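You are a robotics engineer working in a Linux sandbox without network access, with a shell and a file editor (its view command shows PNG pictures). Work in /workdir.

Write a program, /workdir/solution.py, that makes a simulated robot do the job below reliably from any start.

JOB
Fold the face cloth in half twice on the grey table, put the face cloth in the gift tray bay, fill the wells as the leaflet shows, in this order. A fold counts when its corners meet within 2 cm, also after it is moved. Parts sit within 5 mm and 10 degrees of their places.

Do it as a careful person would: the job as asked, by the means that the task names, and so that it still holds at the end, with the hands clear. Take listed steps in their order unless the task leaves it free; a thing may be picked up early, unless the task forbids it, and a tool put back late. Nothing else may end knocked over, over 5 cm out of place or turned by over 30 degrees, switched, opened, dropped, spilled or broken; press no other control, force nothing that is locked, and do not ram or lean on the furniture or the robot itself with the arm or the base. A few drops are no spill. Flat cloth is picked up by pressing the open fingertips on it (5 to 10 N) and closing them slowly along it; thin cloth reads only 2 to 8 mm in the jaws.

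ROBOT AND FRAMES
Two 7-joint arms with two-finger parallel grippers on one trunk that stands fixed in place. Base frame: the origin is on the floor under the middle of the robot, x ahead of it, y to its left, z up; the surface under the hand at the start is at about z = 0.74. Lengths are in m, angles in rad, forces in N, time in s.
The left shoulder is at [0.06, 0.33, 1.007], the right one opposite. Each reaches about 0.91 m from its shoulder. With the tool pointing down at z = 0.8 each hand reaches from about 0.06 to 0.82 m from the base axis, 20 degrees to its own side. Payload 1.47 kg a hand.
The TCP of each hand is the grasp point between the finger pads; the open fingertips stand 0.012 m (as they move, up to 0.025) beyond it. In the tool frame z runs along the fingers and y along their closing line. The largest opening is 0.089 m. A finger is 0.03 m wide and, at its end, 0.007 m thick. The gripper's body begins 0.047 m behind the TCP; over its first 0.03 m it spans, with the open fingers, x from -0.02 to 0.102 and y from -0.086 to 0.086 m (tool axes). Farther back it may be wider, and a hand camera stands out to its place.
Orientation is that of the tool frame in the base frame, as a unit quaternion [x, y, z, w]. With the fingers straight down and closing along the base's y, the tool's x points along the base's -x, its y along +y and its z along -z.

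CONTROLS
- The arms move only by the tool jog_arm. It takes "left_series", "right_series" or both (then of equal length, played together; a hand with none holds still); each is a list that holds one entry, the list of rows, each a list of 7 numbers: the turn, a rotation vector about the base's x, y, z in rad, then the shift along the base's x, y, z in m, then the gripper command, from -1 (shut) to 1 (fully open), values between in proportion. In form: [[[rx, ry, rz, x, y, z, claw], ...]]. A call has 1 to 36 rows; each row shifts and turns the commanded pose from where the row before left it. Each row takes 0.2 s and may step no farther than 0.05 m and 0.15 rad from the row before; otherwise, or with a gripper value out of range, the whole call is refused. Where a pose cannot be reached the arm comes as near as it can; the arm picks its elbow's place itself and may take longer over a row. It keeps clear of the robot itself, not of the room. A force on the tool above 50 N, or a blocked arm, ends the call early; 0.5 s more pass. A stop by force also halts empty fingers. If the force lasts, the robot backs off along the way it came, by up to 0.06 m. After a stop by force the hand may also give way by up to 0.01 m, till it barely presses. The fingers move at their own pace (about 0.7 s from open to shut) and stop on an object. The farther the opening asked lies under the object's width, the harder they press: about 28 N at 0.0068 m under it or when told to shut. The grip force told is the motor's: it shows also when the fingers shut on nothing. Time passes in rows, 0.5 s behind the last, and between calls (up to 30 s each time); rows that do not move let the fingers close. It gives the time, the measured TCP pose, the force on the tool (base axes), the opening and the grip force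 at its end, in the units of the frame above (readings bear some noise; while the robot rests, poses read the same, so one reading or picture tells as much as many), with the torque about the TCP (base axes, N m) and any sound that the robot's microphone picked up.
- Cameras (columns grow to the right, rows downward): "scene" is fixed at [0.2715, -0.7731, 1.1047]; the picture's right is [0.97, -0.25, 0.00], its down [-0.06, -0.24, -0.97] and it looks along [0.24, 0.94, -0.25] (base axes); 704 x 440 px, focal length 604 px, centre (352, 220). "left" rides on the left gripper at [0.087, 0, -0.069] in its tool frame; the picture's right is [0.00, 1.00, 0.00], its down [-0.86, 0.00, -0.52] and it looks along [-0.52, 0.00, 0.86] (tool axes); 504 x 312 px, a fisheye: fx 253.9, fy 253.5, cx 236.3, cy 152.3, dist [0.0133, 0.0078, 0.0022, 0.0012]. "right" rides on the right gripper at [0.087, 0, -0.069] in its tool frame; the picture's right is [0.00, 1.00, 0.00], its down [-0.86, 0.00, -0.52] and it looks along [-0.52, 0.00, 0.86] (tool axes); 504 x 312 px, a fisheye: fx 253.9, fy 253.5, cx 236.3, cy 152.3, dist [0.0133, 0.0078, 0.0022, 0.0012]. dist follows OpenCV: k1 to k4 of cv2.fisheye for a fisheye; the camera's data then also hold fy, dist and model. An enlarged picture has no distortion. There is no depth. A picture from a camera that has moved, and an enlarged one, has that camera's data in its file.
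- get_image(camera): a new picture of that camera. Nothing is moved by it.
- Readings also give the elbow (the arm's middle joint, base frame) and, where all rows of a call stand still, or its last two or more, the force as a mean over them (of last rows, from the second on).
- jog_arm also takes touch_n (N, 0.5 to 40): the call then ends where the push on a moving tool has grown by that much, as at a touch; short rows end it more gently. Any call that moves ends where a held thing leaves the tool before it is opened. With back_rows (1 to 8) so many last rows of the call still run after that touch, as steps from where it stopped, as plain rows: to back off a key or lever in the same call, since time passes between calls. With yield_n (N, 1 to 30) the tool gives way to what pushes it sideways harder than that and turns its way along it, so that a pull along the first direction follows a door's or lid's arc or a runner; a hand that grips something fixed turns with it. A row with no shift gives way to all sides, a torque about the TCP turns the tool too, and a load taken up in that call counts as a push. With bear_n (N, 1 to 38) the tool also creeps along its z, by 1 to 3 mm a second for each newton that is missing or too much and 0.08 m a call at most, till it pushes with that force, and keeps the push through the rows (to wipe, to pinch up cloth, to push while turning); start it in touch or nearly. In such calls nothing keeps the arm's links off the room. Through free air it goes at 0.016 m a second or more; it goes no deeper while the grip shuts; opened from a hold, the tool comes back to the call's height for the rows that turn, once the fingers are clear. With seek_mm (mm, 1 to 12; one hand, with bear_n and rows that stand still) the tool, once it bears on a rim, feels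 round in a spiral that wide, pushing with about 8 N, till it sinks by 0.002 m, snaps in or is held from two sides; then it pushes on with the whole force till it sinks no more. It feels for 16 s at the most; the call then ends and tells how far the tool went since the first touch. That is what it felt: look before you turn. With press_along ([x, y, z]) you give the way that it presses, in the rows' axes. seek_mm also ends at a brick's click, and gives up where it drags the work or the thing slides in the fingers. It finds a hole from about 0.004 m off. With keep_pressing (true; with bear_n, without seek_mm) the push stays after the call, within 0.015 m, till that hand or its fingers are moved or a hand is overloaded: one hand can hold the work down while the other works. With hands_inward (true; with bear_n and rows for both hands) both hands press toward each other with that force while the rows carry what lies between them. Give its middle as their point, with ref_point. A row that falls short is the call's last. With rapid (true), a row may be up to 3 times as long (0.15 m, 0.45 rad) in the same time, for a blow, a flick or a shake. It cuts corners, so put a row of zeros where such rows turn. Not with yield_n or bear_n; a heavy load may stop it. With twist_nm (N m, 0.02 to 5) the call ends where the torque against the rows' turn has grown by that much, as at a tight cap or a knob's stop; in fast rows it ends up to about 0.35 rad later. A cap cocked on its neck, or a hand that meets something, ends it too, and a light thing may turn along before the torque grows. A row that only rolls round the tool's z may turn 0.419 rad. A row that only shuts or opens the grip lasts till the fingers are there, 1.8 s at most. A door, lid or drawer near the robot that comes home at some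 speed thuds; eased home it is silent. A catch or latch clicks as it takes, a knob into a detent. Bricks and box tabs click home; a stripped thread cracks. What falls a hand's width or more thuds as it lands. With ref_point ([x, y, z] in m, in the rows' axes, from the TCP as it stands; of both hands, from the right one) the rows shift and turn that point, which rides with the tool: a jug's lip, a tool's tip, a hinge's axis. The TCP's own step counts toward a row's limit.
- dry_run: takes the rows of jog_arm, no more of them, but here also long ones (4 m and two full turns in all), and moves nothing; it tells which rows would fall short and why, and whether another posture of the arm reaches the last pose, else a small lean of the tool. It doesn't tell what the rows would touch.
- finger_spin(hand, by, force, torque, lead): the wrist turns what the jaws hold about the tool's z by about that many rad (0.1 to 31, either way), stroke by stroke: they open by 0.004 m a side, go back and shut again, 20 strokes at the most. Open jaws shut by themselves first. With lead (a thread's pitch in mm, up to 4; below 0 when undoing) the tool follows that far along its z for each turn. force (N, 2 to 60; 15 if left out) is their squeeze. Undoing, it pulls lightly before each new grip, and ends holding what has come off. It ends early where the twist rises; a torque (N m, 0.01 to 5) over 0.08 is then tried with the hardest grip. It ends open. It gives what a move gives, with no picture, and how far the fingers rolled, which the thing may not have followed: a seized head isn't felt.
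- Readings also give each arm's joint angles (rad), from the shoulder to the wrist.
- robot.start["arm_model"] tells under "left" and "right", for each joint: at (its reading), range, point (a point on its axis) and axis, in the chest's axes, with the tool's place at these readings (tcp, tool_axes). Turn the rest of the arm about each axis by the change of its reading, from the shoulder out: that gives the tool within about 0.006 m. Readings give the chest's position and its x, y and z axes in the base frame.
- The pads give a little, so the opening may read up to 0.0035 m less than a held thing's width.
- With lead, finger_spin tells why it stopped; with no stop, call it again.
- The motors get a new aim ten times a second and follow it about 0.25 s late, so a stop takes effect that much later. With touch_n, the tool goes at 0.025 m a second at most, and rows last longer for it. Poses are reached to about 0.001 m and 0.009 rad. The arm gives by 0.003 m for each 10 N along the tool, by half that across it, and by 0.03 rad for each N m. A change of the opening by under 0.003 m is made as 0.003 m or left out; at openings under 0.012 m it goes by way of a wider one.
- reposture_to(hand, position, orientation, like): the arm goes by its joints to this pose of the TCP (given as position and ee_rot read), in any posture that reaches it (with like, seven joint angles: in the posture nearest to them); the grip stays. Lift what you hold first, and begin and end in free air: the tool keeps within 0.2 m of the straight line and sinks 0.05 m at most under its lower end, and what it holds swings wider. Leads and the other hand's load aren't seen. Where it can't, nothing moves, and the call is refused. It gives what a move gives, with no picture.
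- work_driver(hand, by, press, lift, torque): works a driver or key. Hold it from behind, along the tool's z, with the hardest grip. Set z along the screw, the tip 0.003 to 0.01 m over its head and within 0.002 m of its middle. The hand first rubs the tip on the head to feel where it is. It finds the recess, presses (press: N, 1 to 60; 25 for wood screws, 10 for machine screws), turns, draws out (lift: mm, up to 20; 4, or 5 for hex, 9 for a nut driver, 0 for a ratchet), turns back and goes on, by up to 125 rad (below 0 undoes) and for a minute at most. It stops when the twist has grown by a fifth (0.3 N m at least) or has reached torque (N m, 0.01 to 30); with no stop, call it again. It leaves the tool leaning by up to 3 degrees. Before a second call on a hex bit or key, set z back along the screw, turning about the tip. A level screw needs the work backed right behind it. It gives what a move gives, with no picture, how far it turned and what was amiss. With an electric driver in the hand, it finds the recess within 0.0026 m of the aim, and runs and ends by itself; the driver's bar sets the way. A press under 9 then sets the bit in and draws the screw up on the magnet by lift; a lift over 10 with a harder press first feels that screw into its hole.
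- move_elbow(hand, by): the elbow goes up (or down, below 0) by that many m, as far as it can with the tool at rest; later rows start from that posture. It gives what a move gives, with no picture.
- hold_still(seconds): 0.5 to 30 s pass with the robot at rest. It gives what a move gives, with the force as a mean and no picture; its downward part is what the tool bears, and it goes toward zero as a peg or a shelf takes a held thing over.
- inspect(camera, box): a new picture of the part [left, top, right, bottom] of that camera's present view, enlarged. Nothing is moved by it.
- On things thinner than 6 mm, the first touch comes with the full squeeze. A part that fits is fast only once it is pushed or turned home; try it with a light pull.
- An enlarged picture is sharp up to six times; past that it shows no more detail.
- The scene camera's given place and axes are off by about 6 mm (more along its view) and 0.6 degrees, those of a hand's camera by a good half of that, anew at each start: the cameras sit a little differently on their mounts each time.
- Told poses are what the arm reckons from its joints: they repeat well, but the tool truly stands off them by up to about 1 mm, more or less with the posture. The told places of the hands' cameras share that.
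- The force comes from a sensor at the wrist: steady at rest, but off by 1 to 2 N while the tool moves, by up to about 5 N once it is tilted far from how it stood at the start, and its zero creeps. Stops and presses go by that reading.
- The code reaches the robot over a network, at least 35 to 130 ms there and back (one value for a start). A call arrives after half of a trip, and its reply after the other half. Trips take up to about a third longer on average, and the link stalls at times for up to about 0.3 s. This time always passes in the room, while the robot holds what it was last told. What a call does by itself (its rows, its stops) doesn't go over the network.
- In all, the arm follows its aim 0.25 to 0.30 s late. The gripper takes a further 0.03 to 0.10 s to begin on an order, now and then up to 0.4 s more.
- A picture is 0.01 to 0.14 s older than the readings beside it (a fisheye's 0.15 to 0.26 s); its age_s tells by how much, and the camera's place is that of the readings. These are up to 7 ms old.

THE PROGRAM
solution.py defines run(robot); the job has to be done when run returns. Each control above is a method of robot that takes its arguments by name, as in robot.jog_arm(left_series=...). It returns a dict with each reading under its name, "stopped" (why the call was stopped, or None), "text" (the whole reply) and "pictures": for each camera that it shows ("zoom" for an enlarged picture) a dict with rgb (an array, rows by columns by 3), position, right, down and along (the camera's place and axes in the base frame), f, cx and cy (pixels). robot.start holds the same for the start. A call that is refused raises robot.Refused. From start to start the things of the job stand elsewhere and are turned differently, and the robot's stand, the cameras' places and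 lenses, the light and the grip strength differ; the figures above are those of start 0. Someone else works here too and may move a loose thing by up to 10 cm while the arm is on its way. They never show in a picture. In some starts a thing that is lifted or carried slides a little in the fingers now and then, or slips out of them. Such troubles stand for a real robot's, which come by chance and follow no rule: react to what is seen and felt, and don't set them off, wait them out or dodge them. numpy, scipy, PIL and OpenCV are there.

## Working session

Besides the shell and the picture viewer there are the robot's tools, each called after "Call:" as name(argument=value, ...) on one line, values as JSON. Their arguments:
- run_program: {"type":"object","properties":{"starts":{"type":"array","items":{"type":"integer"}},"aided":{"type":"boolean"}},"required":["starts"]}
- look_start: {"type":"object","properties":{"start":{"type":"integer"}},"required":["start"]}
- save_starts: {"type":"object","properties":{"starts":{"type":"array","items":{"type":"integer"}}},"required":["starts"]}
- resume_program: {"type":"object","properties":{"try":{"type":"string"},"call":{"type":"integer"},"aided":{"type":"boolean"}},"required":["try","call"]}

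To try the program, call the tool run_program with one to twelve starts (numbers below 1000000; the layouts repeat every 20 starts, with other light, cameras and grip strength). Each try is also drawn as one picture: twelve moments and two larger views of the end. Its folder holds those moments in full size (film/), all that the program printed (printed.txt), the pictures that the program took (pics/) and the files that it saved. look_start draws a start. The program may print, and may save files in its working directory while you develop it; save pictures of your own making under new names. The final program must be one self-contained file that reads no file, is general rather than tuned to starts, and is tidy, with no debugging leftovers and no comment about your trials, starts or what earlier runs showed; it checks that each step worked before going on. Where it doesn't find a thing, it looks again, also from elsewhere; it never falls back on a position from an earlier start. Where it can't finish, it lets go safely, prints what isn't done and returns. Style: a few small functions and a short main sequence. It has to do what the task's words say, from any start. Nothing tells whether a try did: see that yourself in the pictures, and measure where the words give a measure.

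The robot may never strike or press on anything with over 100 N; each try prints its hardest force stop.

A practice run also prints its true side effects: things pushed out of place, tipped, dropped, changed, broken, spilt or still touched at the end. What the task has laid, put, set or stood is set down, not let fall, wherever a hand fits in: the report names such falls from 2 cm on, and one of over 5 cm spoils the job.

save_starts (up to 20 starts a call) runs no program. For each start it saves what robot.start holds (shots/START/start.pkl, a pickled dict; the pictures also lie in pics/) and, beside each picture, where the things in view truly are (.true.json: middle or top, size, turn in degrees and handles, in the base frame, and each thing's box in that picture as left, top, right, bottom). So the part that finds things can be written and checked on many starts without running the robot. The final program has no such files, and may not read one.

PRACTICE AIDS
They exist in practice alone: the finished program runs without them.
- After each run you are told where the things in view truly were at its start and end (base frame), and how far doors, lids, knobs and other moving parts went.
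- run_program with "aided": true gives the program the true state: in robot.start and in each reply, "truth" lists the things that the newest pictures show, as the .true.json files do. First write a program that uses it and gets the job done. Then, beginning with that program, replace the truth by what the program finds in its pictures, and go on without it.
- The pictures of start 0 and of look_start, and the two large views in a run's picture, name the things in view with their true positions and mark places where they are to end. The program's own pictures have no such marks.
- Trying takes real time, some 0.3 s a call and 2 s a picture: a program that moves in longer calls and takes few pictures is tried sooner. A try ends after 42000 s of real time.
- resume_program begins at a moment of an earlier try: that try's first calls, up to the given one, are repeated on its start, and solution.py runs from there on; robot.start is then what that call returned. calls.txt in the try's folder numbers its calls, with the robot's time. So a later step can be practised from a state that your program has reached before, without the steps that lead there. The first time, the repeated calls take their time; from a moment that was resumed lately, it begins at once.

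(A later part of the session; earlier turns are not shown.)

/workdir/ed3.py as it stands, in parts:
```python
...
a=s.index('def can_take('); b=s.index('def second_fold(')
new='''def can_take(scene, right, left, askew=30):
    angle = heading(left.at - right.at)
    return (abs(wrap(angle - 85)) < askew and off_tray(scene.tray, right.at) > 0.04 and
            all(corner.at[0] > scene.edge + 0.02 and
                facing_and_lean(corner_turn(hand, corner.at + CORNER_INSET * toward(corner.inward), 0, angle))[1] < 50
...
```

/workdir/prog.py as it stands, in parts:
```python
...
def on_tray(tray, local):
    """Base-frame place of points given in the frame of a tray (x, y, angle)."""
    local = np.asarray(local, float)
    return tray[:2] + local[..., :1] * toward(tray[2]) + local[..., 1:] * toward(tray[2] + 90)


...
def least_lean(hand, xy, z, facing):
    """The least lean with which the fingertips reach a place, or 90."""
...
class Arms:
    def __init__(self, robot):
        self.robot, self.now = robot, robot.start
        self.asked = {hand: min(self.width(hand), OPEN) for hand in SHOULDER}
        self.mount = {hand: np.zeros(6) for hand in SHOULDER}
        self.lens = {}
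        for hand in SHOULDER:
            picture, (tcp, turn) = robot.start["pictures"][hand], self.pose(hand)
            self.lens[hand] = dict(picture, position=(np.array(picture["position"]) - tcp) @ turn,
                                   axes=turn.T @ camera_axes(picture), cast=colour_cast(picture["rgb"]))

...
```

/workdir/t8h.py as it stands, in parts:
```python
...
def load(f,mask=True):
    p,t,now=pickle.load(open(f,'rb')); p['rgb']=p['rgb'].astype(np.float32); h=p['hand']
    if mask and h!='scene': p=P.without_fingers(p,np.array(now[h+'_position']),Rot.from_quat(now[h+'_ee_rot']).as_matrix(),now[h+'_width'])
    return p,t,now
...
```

View /workdir/v/a.png

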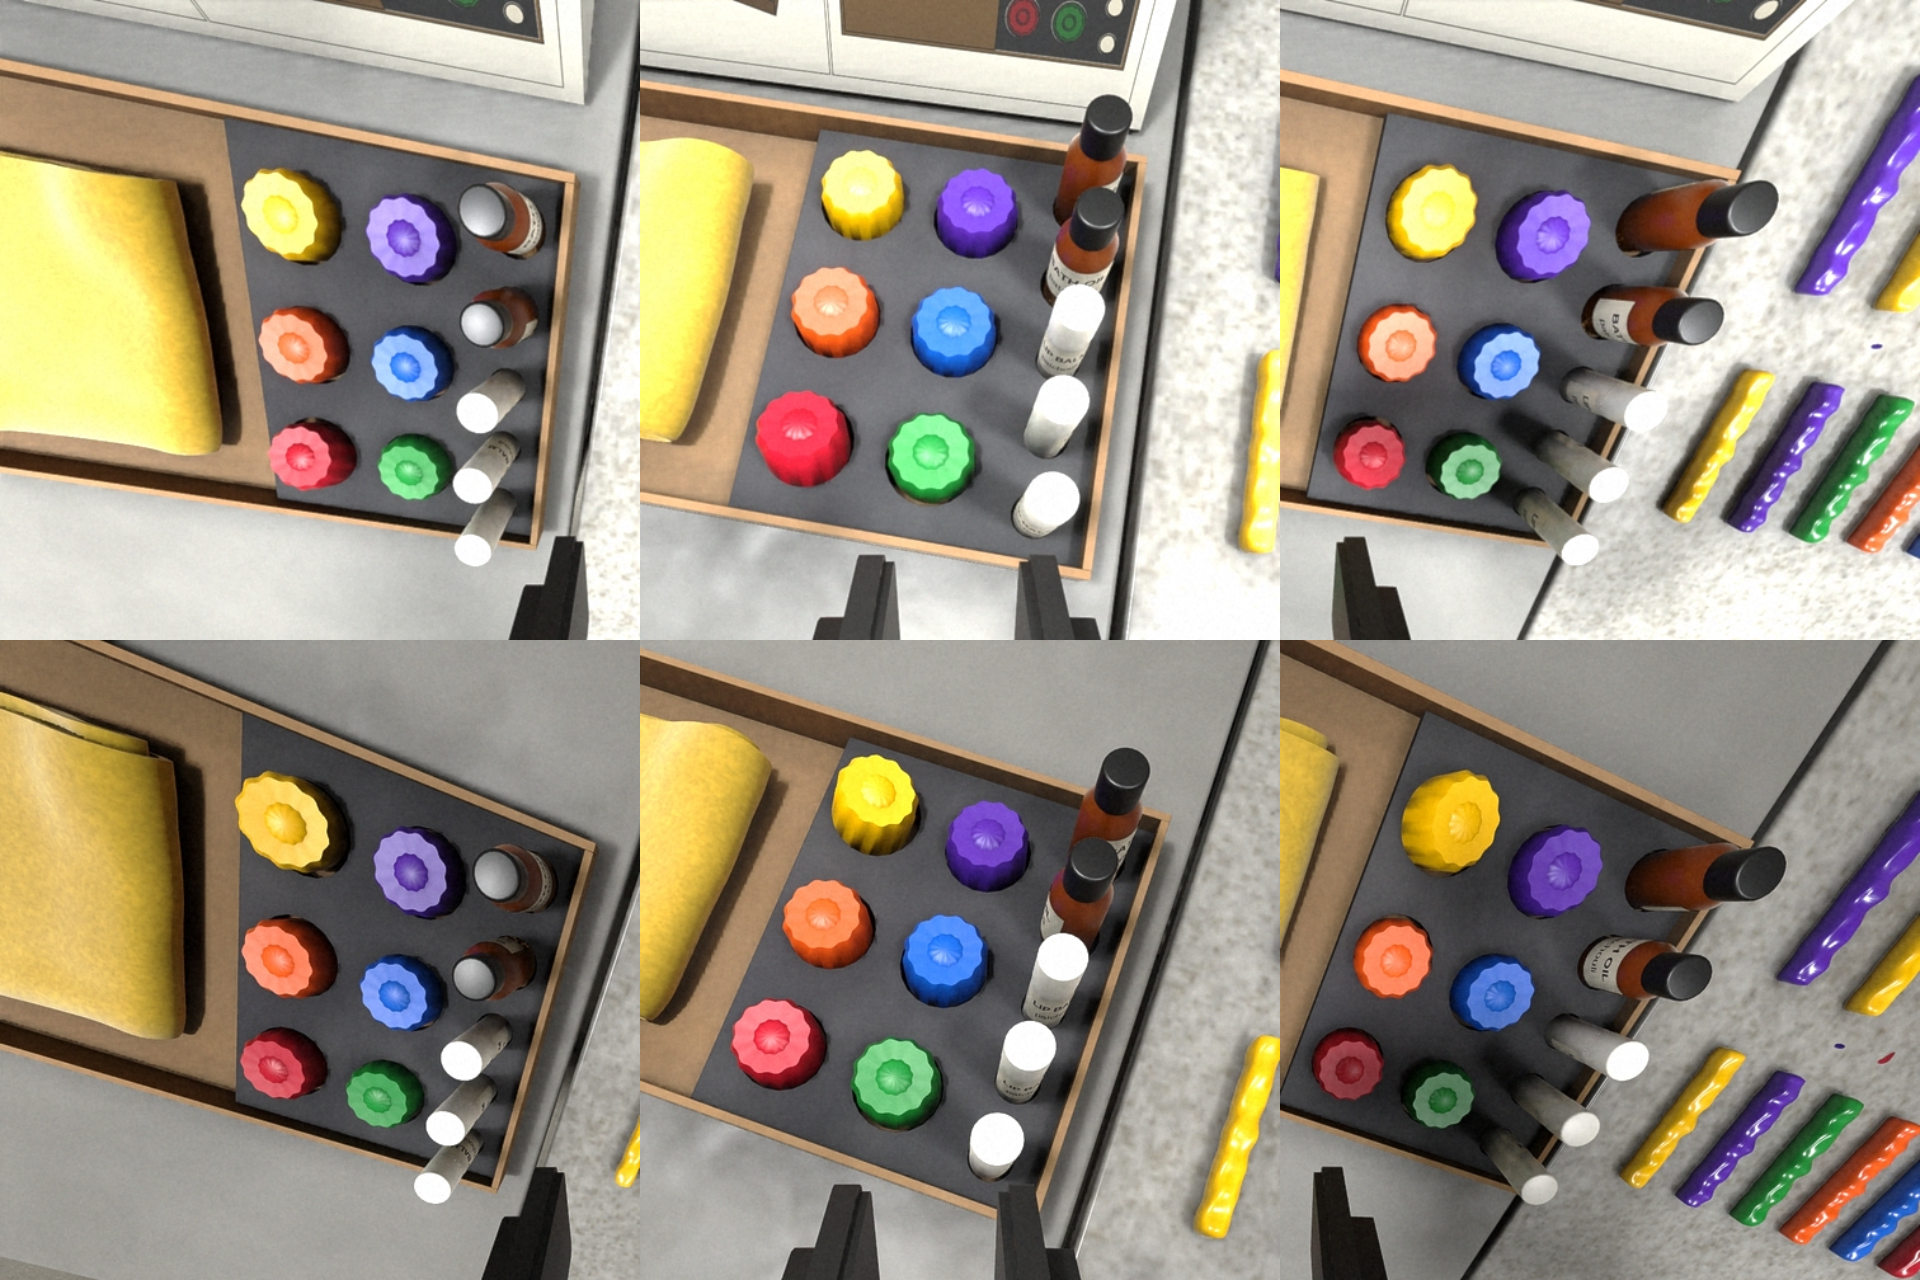

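```bash
cd /workdir; cat runs/031_start205/pics/$(ls runs/031_start205/pics | grep zoom.json | sed -n 12p); echo; cat runs/031_start205/pics/000_left.json | head -c 900; echo; cat > m2.py <<'E'
import glob,cv2,numpy as np,json,sys
# montage of the left hand's pictures in a plain run
def left_pics(d):
    out=[]
    for f in sorted(glob.glob(d+'/pics/*_zoom.json')):
        j=json.load(open(f))
        im=cv2.imread(f[:-4]+'png')
        hsv=cv2.cvtColor(im,cv2.COLOR_BGR2HSV)
        y=((hsv[...,0]>18)&(hsv[...,0]<34)&(hsv[...,1]>70)).mean()
        if j['position'][1]>float(sys.argv[2]) and y>0.02: out.append((f.split('/')[-1][:3],im))
    return out
ps=left_pics('runs/'+sys.argv[1])
S=int(sys.argv[3]) if len(sys.argv)>3 else 320
tiles=[]
for n,im in ps:
    t=np.zeros((S,S,3),np.uint8); k=S/max(im.shape[:2]); r=cv2.resize(im,None,fx=k,fy=k,interpolation=cv2.INTER_AREA); t[:r.shape[0],:r.shape[1]]=r[:S,:S]
    cv2.putText(t,n,(3,18),0,0.6,(0,0,255),2); tiles.append(t)
C=1920//S
while len(tiles)%C: tiles.append(np.zeros((S,S,3),np.uint8))
cv2.imwrite('v/a.png',np.vstack([np.hstack(tiles[i:i+C]) for i in range(0,len(tiles),C)]))
E
python m2.py 031_start205 0.085 320
```

```text
{"position": [0.5004, 0.3951, 1.1581], "right": [0.0761, -0.9971, -0.0043], "down": [-0.9907, -0.0761, 0.1128], "along": [-0.1129, -0.0044, -0.9936], "f": 329.5, "cx": 251.4, "cy": 303.9, "age_s": 0.184}
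{"position": [0.2879, 0.2733, 1.16], "right": [-0.0006, 1.0, -0.0008], "down": [0.8568, 0.0009, 0.5158], "along": [0.5158, -0.0005, -0.8568], "f": 253.9, "cx": 236.3, "cy": 152.3, "fy": 253.5, "dist": [0.0133, 0.0078, 0.0022, 0.0012], "model": "fisheye", "age_s": 0.211}
```

View /workdir/v/a.png

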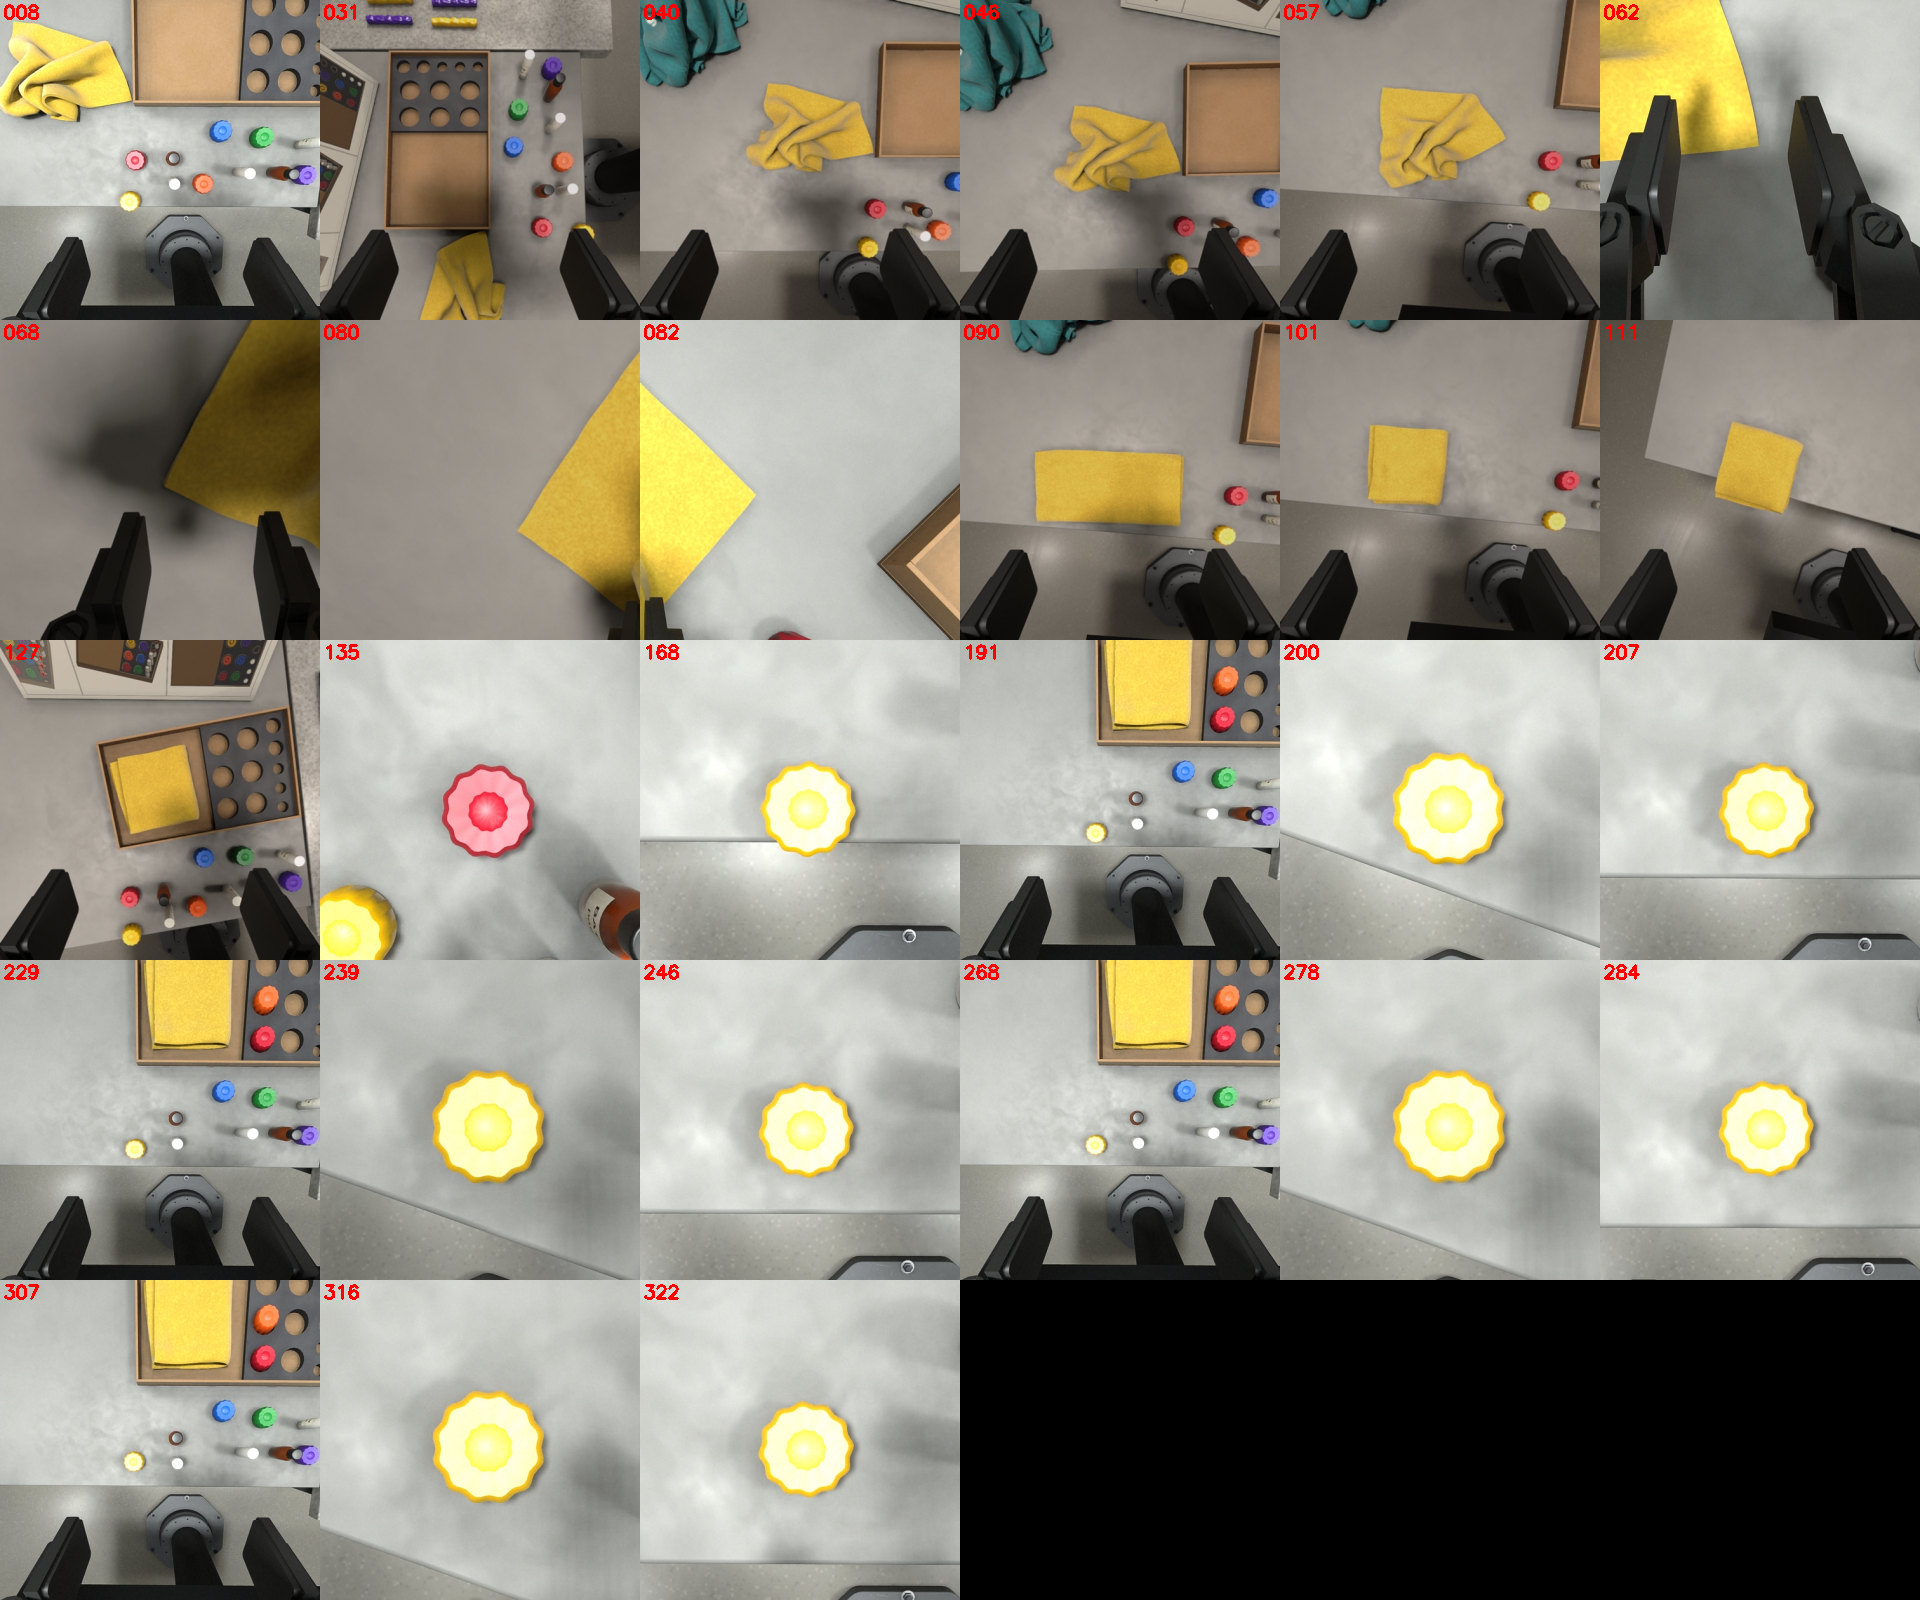

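```bash
cd /workdir; sed -n 140,200p runs/031_start205/calls.txt | tr '\n' ';'; echo; ls runs/031_start205/pics | grep json | tr '\n' ' '; for n in 168 207 246 284 322; do cat runs/031_start205/pics/${n}_zoom.json; echo; done; python m2.py 031_start214 -0.07 320; cat dev.py; cat runs/029_start120/solution.py
```

```text
140 214.6 s jog_arm;141 215.8 s jog_arm;142 217.4 s jog_arm;143 218.9 s jog_arm;144 220.2 s jog_arm;145 222.1 s jog_arm;146 224.2 s jog_arm;147 225.2 s hold_still;148 225.3 s inspect;149 227.3 s jog_arm;150 228.4 s hold_still;151 228.5 s inspect;152 230.0 s jog_arm;153 231.0 s hold_still;154 231.1 s inspect;155 233.2 s jog_arm;156 234.3 s hold_still;157 234.4 s inspect;158 236.4 s jog_arm;159 237.5 s hold_still;160 237.5 s inspect;161 240.4 s jog_arm;162 241.4 s hold_still;163 241.5 s inspect;164 243.7 s jog_arm;165 244.8 s hold_still;166 244.8 s inspect;167 247.8 s jog_arm;168 248.8 s hold_still;169 248.9 s inspect;170 251.1 s jog_arm;171 252.1 s hold_still;172 252.2 s inspect;173 254.5 s jog_arm;174 255.5 s hold_still;175 255.6 s inspect;176 256.8 s jog_arm;177 258.0 s jog_arm;178 259.6 s jog_arm;179 260.6 s jog_arm;180 261.9 s jog_arm;181 263.8 s jog_arm;182 266.0 s jog_arm;183 267.1 s hold_still;184 267.1 s inspect;185 269.1 s jog_arm;186 270.2 s hold_still;187 270.2 s inspect;188 271.9 s jog_arm;189 273.0 s hold_still;190 273.0 s inspect;191 275.2 s jog_arm;192 276.3 s hold_still;193 276.3 s inspect;194 278.3 s jog_arm;195 279.4 s hold_still;196 279.4 s inspect;197 282.3 s jog_arm;198 283.3 s hold_still;199 283.4 s inspect;200 285.6 s jog_arm;
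000_left.json 000_right.json 000_scene.json 005_zoom.json 008_zoom.json 012_zoom.json 015_zoom.json 019_zoom.json 022_zoom.json 026_zoom.json 031_zoom.json 034_zoom.json 040_zoom.json 046_zoom.json 057_zoom.json 062_zoom.json 068_zoom.json 080_zoom.json 082_zoom.json 090_zoom.json 101_zoom.json 111_zoom.json 114_zoom.json 127_zoom.json 131_zoom.json 135_zoom.json 147_zoom.json 151_zoom.json 164_zoom.json 168_zoom.json 178_zoom.json 181_zoom.json 184_zoom.json 187_zoom.json 191_zoom.json 194_zoom.json 197_zoom.json 200_zoom.json 204_zoom.json 207_zoom.json 217_zoom.json 220_zoom.json 223_zoom.json 226_zoom.json 229_zoom.json 233_zoom.json 236_zoom.json 239_zoom.json 242_zoom.json 246_zoom.json 255_zoom.json 259_zoom.json 262_zoom.json 265_zoom.json 268_zoom.json 271_zoom.json 275_zoom.json 278_zoom.json 281_zoom.json 284_zoom.json 294_zoom.json 297_zoom.json 300_zoom.json 303_zoom.json 307_zoom.json 310_zoom.json 313_zoom.json 316_zoom.json 319_zoom.json 322_zoom.json 334_zoom.json 338_zoom.json 349_zoom.json 352_zoom.json 364_zoom.json 367_zoom.json 385_zoom.json 388_zoom.json 400_zoom.json 403_zoom.json 415_zoom.json 418_zoom.json 429_zoom.json 433_zoom.json 444_zoom.json 447_zoom.json 459_zoom.json 462_zoom.json 465_zoom.json {"position": [0.4474, 0.1978, 0.965], "right": [0.0033, -1.0, 0.0021], "down": [-0.9876, -0.003, 0.1574], "along": [-0.1574, -0.0026, -0.9876], "f": 784.0, "cx": 252.8, "cy": 394.6, "age_s": 0.202}
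{"position": [0.4638, 0.1904, 0.9654], "right": [0.0015, -1.0, 0.0024], "down": [-0.9876, -0.001, 0.157], "along": [-0.157, -0.0026, -0.9876], "f": 789.6, "cx": 251.0, "cy": 393.8, "age_s": 0.201}
{"position": [0.4712, 0.19, 0.9649], "right": [-0.0007, -1.0, 0.0025], "down": [-0.9869, 0.0011, 0.1614], "along": [-0.1614, -0.0024, -0.9869], "f": 783.4, "cx": 256.5, "cy": 396.5, "age_s": 0.225}
{"position": [0.4785, 0.1913, 0.9646], "right": [-0.0007, -1.0, 0.0029], "down": [-0.987, 0.0011, 0.1605], "along": [-0.1605, -0.0028, -0.987], "f": 784.6, "cx": 256.5, "cy": 392.9, "age_s": 0.232}
{"position": [0.484, 0.1927, 0.965], "right": [0.0001, -1.0, -0.0018], "down": [-0.9877, -0.0004, 0.1564], "along": [-0.1564, 0.0018, -0.9877], "f": 788.9, "cx": 251.2, "cy": 397.3, "age_s": 0.207}
"""logging wrappers for development"""
import os,time,pickle,functools,numpy as np
np.set_printoptions(suppress=True,linewidth=200,precision=4)
def log(*a):
    with open('log.txt','a') as f: print(*a,file=f)
def start_no(): return int(os.getcwd().split('start')[-1].split('_')[0])
class Cap(Exception): pass
class Spy:
    def __init__(s,r): s._r=r; s.start=r.start; s.Refused=r.Refused; s.t=0; s.n=0; s.truth=r.start.get('truth'); s.known={}; s.shots=[]; s.cap=1200
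    def true(s,name): return [t for t in s.truth or [] if name in t['name']]
    def __getattr__(s,n):
        def f(**k):
            if s.t>s.cap: raise Cap()
            t=time.time(); r=getattr(s._r,n)(**k); s.t=r.get('time',s.t); s.n+=1
            if 'truth' in r and r['pictures']: s.truth=r['truth']
            keep=[l for l in r['text'].split('\n') if not any(x in l for x in('chest','elbow','joint','torque','ee_rot')) or 'reach' in l or 'stop' in l]
            with open('texts.txt','a') as g: print(s.n,n,'real %.1f'%(time.time()-t),{a:(len(b[0]) if 'series' in a else b) for a,b in k.items()},' | '.join(keep),file=g)
            for l in r['text'].split('\n'):
                if 'out of reach' in l: log('   !!',s.n,l[:170])
            return r
        return f
def fmt(x):
    if isinstance(x,np.ndarray): return str(np.round(x,4)) if x.size<13 else 'arr'
    if isinstance(x,(tuple,list)): return '('+','.join(fmt(y) for y in x[:12])+')'
    if isinstance(x,float): return '%.4f'%x
    if isinstance(x,dict): return 'dict'
    return str(x) if isinstance(x,(str,int,bool,np.bool_,type(None))) else '.'
def trace(P,spy,names,args=True):
    for n in names.split():
        def w(f,n=n):
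            @functools.wraps(f)
            def g(*a,**k):
                r=f(*a,**k); log('%d t=%.1f'%(spy.n,spy.t),n,fmt([x for x in a if fmt(x) not in('.','dict')]) if args else '','->',fmt(r)); return r
            return g
        setattr(P,n,w(getattr(P,n)))
def keep_pictures(P,spy):
    f=P.Arms.picture
    def g(self,hand,point,radius):
        p=f(self,hand,point,radius); q=dict(p,rgb=np.clip(p['rgb'],0,400).astype(np.float16),point=np.array(point))
        pickle.dump((q,spy.truth,{k:v for k,v in self.now.items() if k not in('pictures','truth','text')}),open('pic_%03d.pkl'%spy.n,'wb')); return p
    P.Arms.picture=g
def cloth_truth(spy):
    t=spy.true('face cloth'); return np.array(t[0]['own_corners']) if t else None
def cstr(spy,O):
    c=cloth_truth(spy)
    if c is None: return 'none'
    c=np.rint((c-[*O,.74])*1000).astype(int); t=spy.true('face cloth')[0]
    d=c[:,None]-c[None]; sp=np.linalg.norm(d[...,:2],axis=2).max()
    if sp<90:
        m=np.rint(c[:,:2].mean(0)).astype(int)
        return 'at %d,%d: '%tuple(m)+' '.join('%d,%d,%d'%tuple(q-[*m,0]) for q in c)+' SPREAD %d/%d open %.2f top %d'%(sp,np.linalg.norm(d,axis=2).max(),t['lies_open'],(t['top_z']-.74)*1000)
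    return ' '.join('%d,%d,%d'%tuple(q) for q in c)+' open %.2f top %d'%(t['lies_open'],(t['top_z']-.74)*1000)
def watch_cloth(P,spy):
    """truth of the corners at each picture, and a scene picture after each move with cloth in a hand"""
    import cv2
    O=np.array([t for t in spy.start['truth'] if t['name']=='grey table'][0]['top'][:2]); spy.O=O; spy.on=False; spy.both=False
    f=P.Arms.picture
    def g(self,hand,point,radius):
        p=f(self,hand,point,radius)
        if spy.on: log('   pic',spy.n,hand,cstr(spy,O))
        return p
    P.Arms.picture=g
    m=P.Arms.move
    def h(self,ways,*a,**k):
        r=m(self,ways,*a,**k)
        if spy.on and any(self.asked[x]==0 for x in ways) and (len(ways)==1 or spy.both):
            w=' '.join('%s w%.1f tip%s'%(x[0],self.width(x)*1000,np.rint((self.pose(x)[0]+self.pose(x)[1][:,2]*.0245-[*O,.74])*1000).astype(int)) for x in ways)
            zoom(P,spy,self.pose(list(ways)[0])[0])
            log('   mv',spy.n,'t%.1f'%spy.t,w,'|',cstr(spy,O),'STOP' if r else '')
        return r
    P.Arms.move=h
def watch_parts(P,spy):
    """true place of the held part against the program's idea, just before it goes in"""
    f=P.insert
    def g(arms,shape,foot,xy,turn):
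        spy.get_image(camera='right'); b=P.foot_place(arms,foot)
        c=[t for t in spy.truth if any(k in t['name'] for k in('guest','vial','balm'))]
        if c:
            t=min(c,key=lambda t:np.linalg.norm(np.array(t['centre'])-b-[0,0,.02]))
            held='%s w%.1f %s tilt %d'%(kind_of(t['name']),arms.width('right')*1000,np.round((np.array(t['centre'])-[0,0,t['size'][2]/2]-b)*1000,1),t['tilt'])
        else: held='?'
        if spy.miss: xy=xy+spy.miss(); held+=' MISS'
        t0=spy.t; r=f(arms,shape,foot,xy,turn); log('   %d'%spy.n,held,'insert %s took %.1f foot z %.1f'%(r,spy.t-t0,(P.foot_place(arms,foot)[2]-.744)*1000)); return r
    spy.miss=None
    P.insert=g

def zoom(P,spy,p,half=0.13):
    import cv2
    c=spy.start['pictures']['scene']; c=dict(c,axes=P.camera_axes(c),position=np.array(c['position']))
    p=np.array([p[0],p[1],(p[2]+.74)/2]); uv=P.pixels(c,p); h=c['f']*half/np.linalg.norm(p-c['position'])
    H,W=c['rgb'].shape[:2]; box=np.clip([uv[0]-h,uv[1]-.75*h,uv[0]+h,uv[1]+.75*h],0,[W,H,W,H])
    try: im=spy.inspect(camera='scene',box=[int(v) for v in box])['pictures']['zoom']['rgb']
    except Exception: im=spy.get_image(camera='scene')['pictures']['scene']['rgb']
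    cv2.imwrite('sc_%03d.jpg'%spy.n,im[:,:,::-1])

def kind_of(n): return 'vial' if 'vial' in n else 'balm' if 'balm' in n else n.split()[0] if 'guest' in n else None
def nearest(spy,kind,xy):
    c=[t for t in spy.truth or [] if kind_of(t['name'])==kind]
    return min(c,key=lambda t:np.linalg.norm(np.array(t['centre'][:2])-xy[:2])) if c else None
def sstr(P,spy,s):
    if s is None: return 'None'
    t=nearest(spy,s.kind,s.middle)
    out='%s at %s tilt %d head %d'%(s.kind,np.rint((s.middle-[0,0,.74])*1000).astype(int),np.degrees(np.arccos(np.clip(s.axis[2],-1,1))),P.heading(s.axis))
    return out+(' | true tilt %d yaw %d err %s'%(t['tilt'],t['yaw'],np.rint((s.middle-t['centre'])*1000).astype(int)) if t else ' | no truth')
def watch_strays(P,spy):
    def wrap(n,show):
        f=getattr(P,n)
        @functools.wraps(f)
        def g(*a,**k):
            n0=spy.n; r=f(*a,**k); log('%d-%d t=%.0f %s'%(n0,spy.n,spy.t,n),show(r,*a)); return r
        setattr(P,n,g)
    def fit(r,sc,kind,near):
        pickle.dump((kind,near,sc.standing()),open('fit_%03d.pkl'%spy.n,'wb')); return '%.2f '%r[1]+sstr(P,spy,r[0])
    wrap('sight_stray',fit)
    wrap('settled',lambda r,*a:sstr(P,spy,r))
    wrap('move_aside',lambda r,sc,s,c,*pl:'%s %s'%(fmt(r),'TURN' if pl else 'free'))
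    wrap('grip',lambda r,arms,*a:'%s w%.1f %s'%(fmt(r),arms.width('right')*1000,P.facing_and_lean(arms.pose('right')[1]).round()))
    wrap('tip_over',lambda r,sc,s,f:'facing %d'%f)
    wrap('set_down',lambda r,sc,k,*a:'%s %s %s'%(k,r,fmt(sc.parts[-1].at) if r else ''))
    wrap('tidy_up',lambda r,sc:'filled %d missing %s'%(len(sc.filled),sc.missing()))
    wrap('fill',lambda r,sc,w:'%s %s'%(w.kind,r))
    fo=P.follow
    def follow(scene,shape,foot,way):
        t0=spy.t; r=fo(scene,shape,foot,way); arms=scene.arms; b=P.foot_place(arms,foot)
        if not r:
            log('LOST',spy.n,'h%d'%(shape.height*1000),'after %.1f of %d rows'%(spy.t-t0,len(way)),'at',np.rint((b-[*spy.O,.74])*1000).astype(int),'w%.1f'%(arms.width('right')*1000),str(arms.now['stopped'])[:70])
            spy.hold_still(seconds=1); spy.get_image(camera='right')
        elif spy.held: spy.get_image(camera='right')
        c=[t for t in spy.truth or [] if kind_of(t['name']) and abs(t['size'][2]-shape.height)<.001]
        if c and (spy.held or not r):
            t=min(c,key=lambda t:np.linalg.norm(np.array(t['centre'])-b-[0,0,shape.height/2])); e=(np.array(t['centre'])-[0,0,shape.height/2]-b)*1000
            if not r or abs(e).max()>2.5 or t['tilt']>2: log('   part',kind_of(t['name']),np.rint(e).astype(int),'tilt',t['tilt'])
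        return r
    P.follow=follow; spy.held=False
    P.print=lambda *a:log('PRINT',spy.n,*a)
    init=P.Scene.__init__
    def start(self,arms): spy.scene=self; init(self,arms)
    P.Scene.__init__=start
    f=P.Scene.note_wells
    def note_wells(self):
        b=set(self.filled); f(self); a=set(self.filled); spy.scene=self
        if a!=b: log('%d note_wells lost %s gained %s'%(spy.n,[w.kind for w in b-a],[w.kind for w in a-b]))
    P.Scene.note_wells=note_wells
    r=P.Arms.reposture
    def rp(self,hand,via): log('REPOSTURE',spy.n,hand); r(self,hand,via)
    P.Arms.reposture=rp
def report(P,spy):
    spy.cap=1e9; spy.scene.note_tray()
    tr=[t for t in spy.truth or [] if t['name']=='gift tray']
    if not tr: return log('no tray in view')
    a=tr[0]['yaw']-90; a=(a+90)%180-90; tray=np.r_[np.array(tr[0]['centre'][:2])-.0715*P.toward(a+90),a]; out=[]
    for w in P.WELLS:
        xy=P.on_tray(tray,w.at); t=nearest(spy,w.kind,xy)
        out.append('%s %s'%(w.kind[:3],'?' if t is None else '%d/%d/%d'%(P.dist(t['centre'][:2],xy)*1000,t['foot_top_z'][0]*1000-744,t['tilt'])+('/y%d'%((t['yaw']-a+15)%30-15) if w.shape is P.SOAP else '')))
    log('END t=%.0f'%spy.t,' '.join(out))
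def induce(P,spy,s,soaps=2,tall=3):
    """practice only: let some parts fall on their way"""
    rng=np.random.default_rng(s); todo=set([*rng.choice(6,soaps,False),*6+rng.choice(5,tall,False)]); fill,follow=P.fill,P.follow; on=[False]
    @functools.wraps(fill)
    def f(scene,well):
        i=P.WELLS.index(well); on[0]=i in todo; todo.discard(i)
        try: return fill(scene,well)
        finally: on[0]=False
    def g(scene,shape,foot,way):
        if not on[0]: return follow(scene,shape,foot,way)
        on[0]=False; k=int(rng.integers(2,len(way)+1)); gap=shape.width+.014
        if k>=len(way)-1: way=way+[way[-1]._replace(tcp=way[-1].tcp+P.at_height(rng.normal(0,.005,2),0)),P.Via(),P.Via(opening=gap),P.Via()]
        else: way=way[:k]+[way[k]._replace(opening=gap),way[k+1]]
        scene.arms.move({'right':way},step=.03); scene.lost=P.foot_place(scene.arms,foot)[:2]; log('DROP',spy.n,k,fmt(P.foot_place(scene.arms,foot))); return False
    P.fill,P.follow=f,g
def resumed(P,spy):
    """Arms for a resumed try"""
    st=dict(spy.hold_still(seconds=.5)); st['pictures']={h:spy.get_image(camera=h)['pictures'][h] for h in('left','right','scene')}; spy.start=st
    return P.Arms(spy)
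import sys; sys.path.insert(0,'/workdir')
import functools, traceback
import prog as P, dev
from dev import *
def run(robot):
    spy=Spy(robot); s=start_no(); spy.cap=950 if s%20==14 else 750
    keep_pictures(P,spy); watch_cloth(P,spy); watch_strays(P,spy); watch_parts(P,spy)
    lc=P.look_at_cloth
    def look(scene,near,along):
        c=lc(scene,near,along); log('%d t=%.0f cloth folds %d rag %d L%d W%d a%d |'%(spy.n,spy.t,c.folds,c.ragged,c.length*1000,c.width*1000,c.along),cstr(spy,spy.O)); return c
    P.look_at_cloth=look
    cn=P.corner_near
    def corner_near(o,xy,w):
        c=cn(o,xy,w)
        if w>.03: log('   lower',spy.n,None if c is None else np.rint((c.at-xy)*1000+[15,0]),None if c is None else round(c.doubt,1),cstr(spy,spy.O))
        return c
    P.corner_near=corner_near
    trace(P,spy,'shake_out drag take_corners hang first_fold lay_flat second_fold smooth take_open_side make_room',args=False)
    if s in (168,): induce(P,spy,s,1,2)
    try: P.run(spy)
    except Cap: log('CAP')
    except Exception: log(traceback.format_exc())
    report(P,spy); log('cloth',cstr(spy,spy.O))
```

View /workdir/v/a.png

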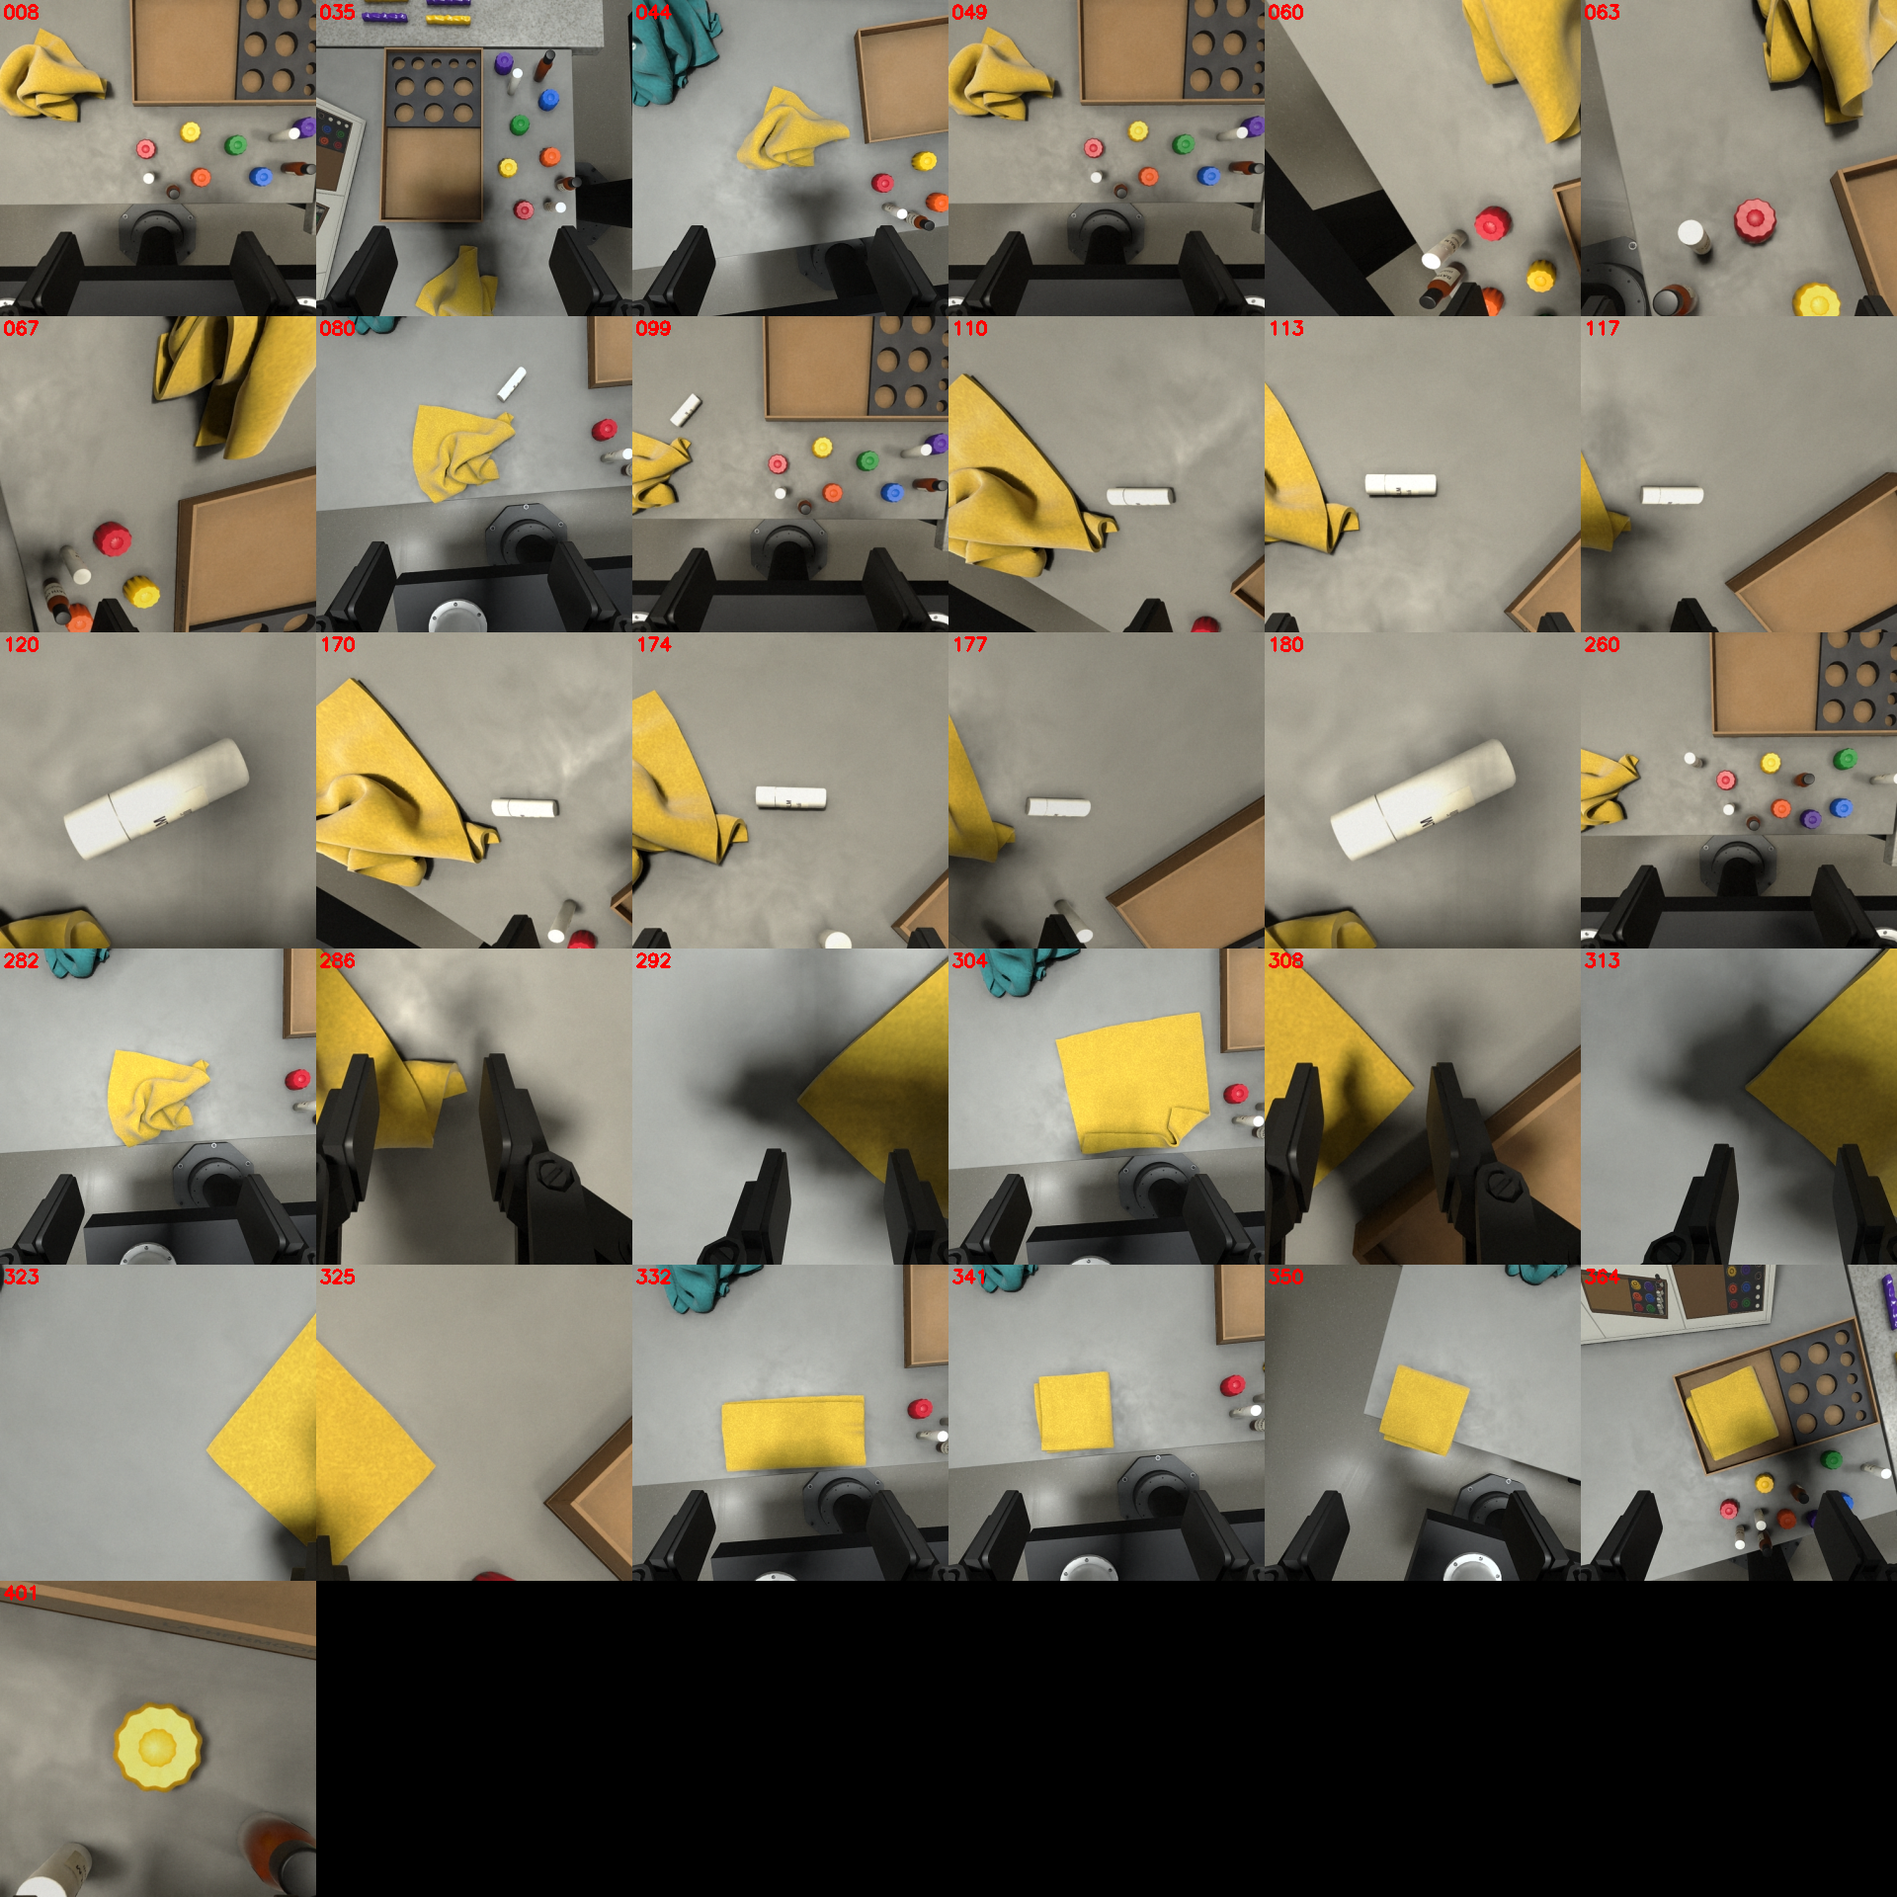

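```bash
cd /workdir; grep -H -A1 LOST runs/02[4-9]_*/log.txt | cut -c1-170 | head -60; python - <<'E'
import prog as P, numpy as np
for L,(x,y) in {0:(.709,.311),1:(.809,.211),2:(.759,.261),3:(.759,.361),4:(.659,.161),5:(.809,.311),8:(.759,.211)}.items():
    tray=np.array([x-.083,y-.3695,0])
    print(L,[P.least_lean('right',P.on_tray(tray,w.at),P.FLOOR+.03,0) for w in P.WELLS])
E
```

```text
runs/024_start141/log.txt:LOST 556 h68 after 5.0 of 18 rows at [-227 -448   44] w0.0 stopped in row 22 (right hand): the held thing left the tool; the comm
runs/024_start141/log.txt-   part vial [-14  20 -65] tilt 90
--
runs/024_start144/log.txt:LOST 108 h68 after 2.8 of 18 rows at [-158 -342   34] w0.0 stopped in row 11 (right hand): the held thing left the tool; the comm
runs/024_start144/log.txt-   part vial [ 42 -26 -20] tilt 0
--
runs/024_start145/log.txt:LOST 356 h25 after 0.8 of 12 rows at [-140 -348   43] w0.0 stopped in row 2 (right hand): the held thing left the tool; the comma
runs/024_start145/log.txt-   part red [  2   2 -39] tilt 0
--
runs/024_start9/log.txt:LOST 386 h64 after 1.3 of 9 rows at [-264 -182   51] w0.0 stopped in row 5 (right hand): the held thing left the tool; the comma
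runs/024_start9/log.txt-   part balm [ -3 -16 -62] tilt 105
--
runs/026_start163/log.txt:LOST 383 h64 after 4.1 of 15 rows at [ -87 -447   32] w0.0 stopped in row 16 (right hand): the held thing left the tool; the comm
runs/026_start163/log.txt-   part balm [ -1   0 -28] tilt 0
--
runs/026_start165/log.txt:LOST 152 h25 after 1.2 of 24 rows at [-350 -108    5] w0.0 stopped in row 3 (right hand): the held thing left the tool; the comma
runs/026_start165/log.txt-   part yellow [ 9  0 -5] tilt 0
--
runs/026_start165/log.txt:LOST 190 h25 after 2.8 of 24 rows at [-215 -145   28] w0.0 stopped in row 11 (right hand): the held thing left the tool; the comm
runs/026_start165/log.txt-   part yellow [ -8  10 -28] tilt 0
--
runs/026_start166/log.txt:LOST 155 h25 after 3.1 of 21 rows at [-196 -309   33] w0.0 stopped in row 13 (right hand): the held thing left the tool; the comm
runs/026_start166/log.txt-   part yellow [-29  38 -34] tilt 0
--
runs/026_start166/log.txt:LOST 308 h25 after 2.4 of 11 rows at [-185 -392   37] w0.0 stopped in row 9 (right hand): the held thing left the tool; the comma
runs/026_start166/log.txt-   part green [-38  13 -38] tilt 0
--
runs/026_start166/log.txt:LOST 421 h64 after 1.8 of 15 rows at [-236 -468   17] w0.0 stopped in row 6 (right hand): the held thing left the tool; the comma
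runs/026_start166/log.txt-   part balm [-51  -7 -17] tilt 0
--
runs/028_start94/log.txt:LOST 160 h64 after 3.3 of 30 rows at [-170 -116   51] w0.0 stopped in row 13 (right hand): the held thing left the tool; the comm
runs/028_start94/log.txt-   part balm [  8  32 -74] tilt 90
--
runs/029_start134/log.txt:LOST 208 h64 after 1.5 of 11 rows at [-225 -131   16] w0.0 stopped in row 5 (right hand): the held thing left the tool; the comma
runs/029_start134/log.txt-   part balm [-12  46 -16] tilt 0
--
runs/029_start134/log.txt:LOST 240 h64 after 1.3 of 11 rows at [-225 -121   17] w0.0 stopped in row 5 (right hand): the held thing left the tool; the comma
runs/029_start134/log.txt-   part balm [-13  37 -17] tilt 0
--
runs/029_start154/log.txt:LOST 198 h68 after 1.9 of 14 rows at [-287 -137   42] w0.0 stopped in row 7 (right hand): the held thing left the tool; the comma
runs/029_start154/log.txt-   part vial [ 16  53 -63] tilt 90
--
runs/029_start168/log.txt:LOST 143 h25 after 2.1 of 19 rows at [-292 -276   39] w0.0 stopped in row 8 (right hand): the held thing left the tool; the comma
runs/029_start168/log.txt-   part orange [ -2  10 -39] tilt 0
0 [0, 0, 1, 0, 0, 0, 0, 0, 0, 0, 0]
1 [0, 1, 14, 0, 0, 11, 12, 4, 0, 0, 0]
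2 [0, 0, 7, 0, 0, 3, 3, 0, 0, 0, 0]
3 [0, 4, 18, 0, 0, 11, 10, 1, 0, 0, 0]
4 [0, 0, 0, 0, 0, 0, 0, 0, 0, 0, 0]
5 [0, 9, 24, 0, 4, 18, 17, 8, 0, 0, 0]
8 [0, 0, 3, 0, 0, 0, 1, 0, 0, 0, 0]
```

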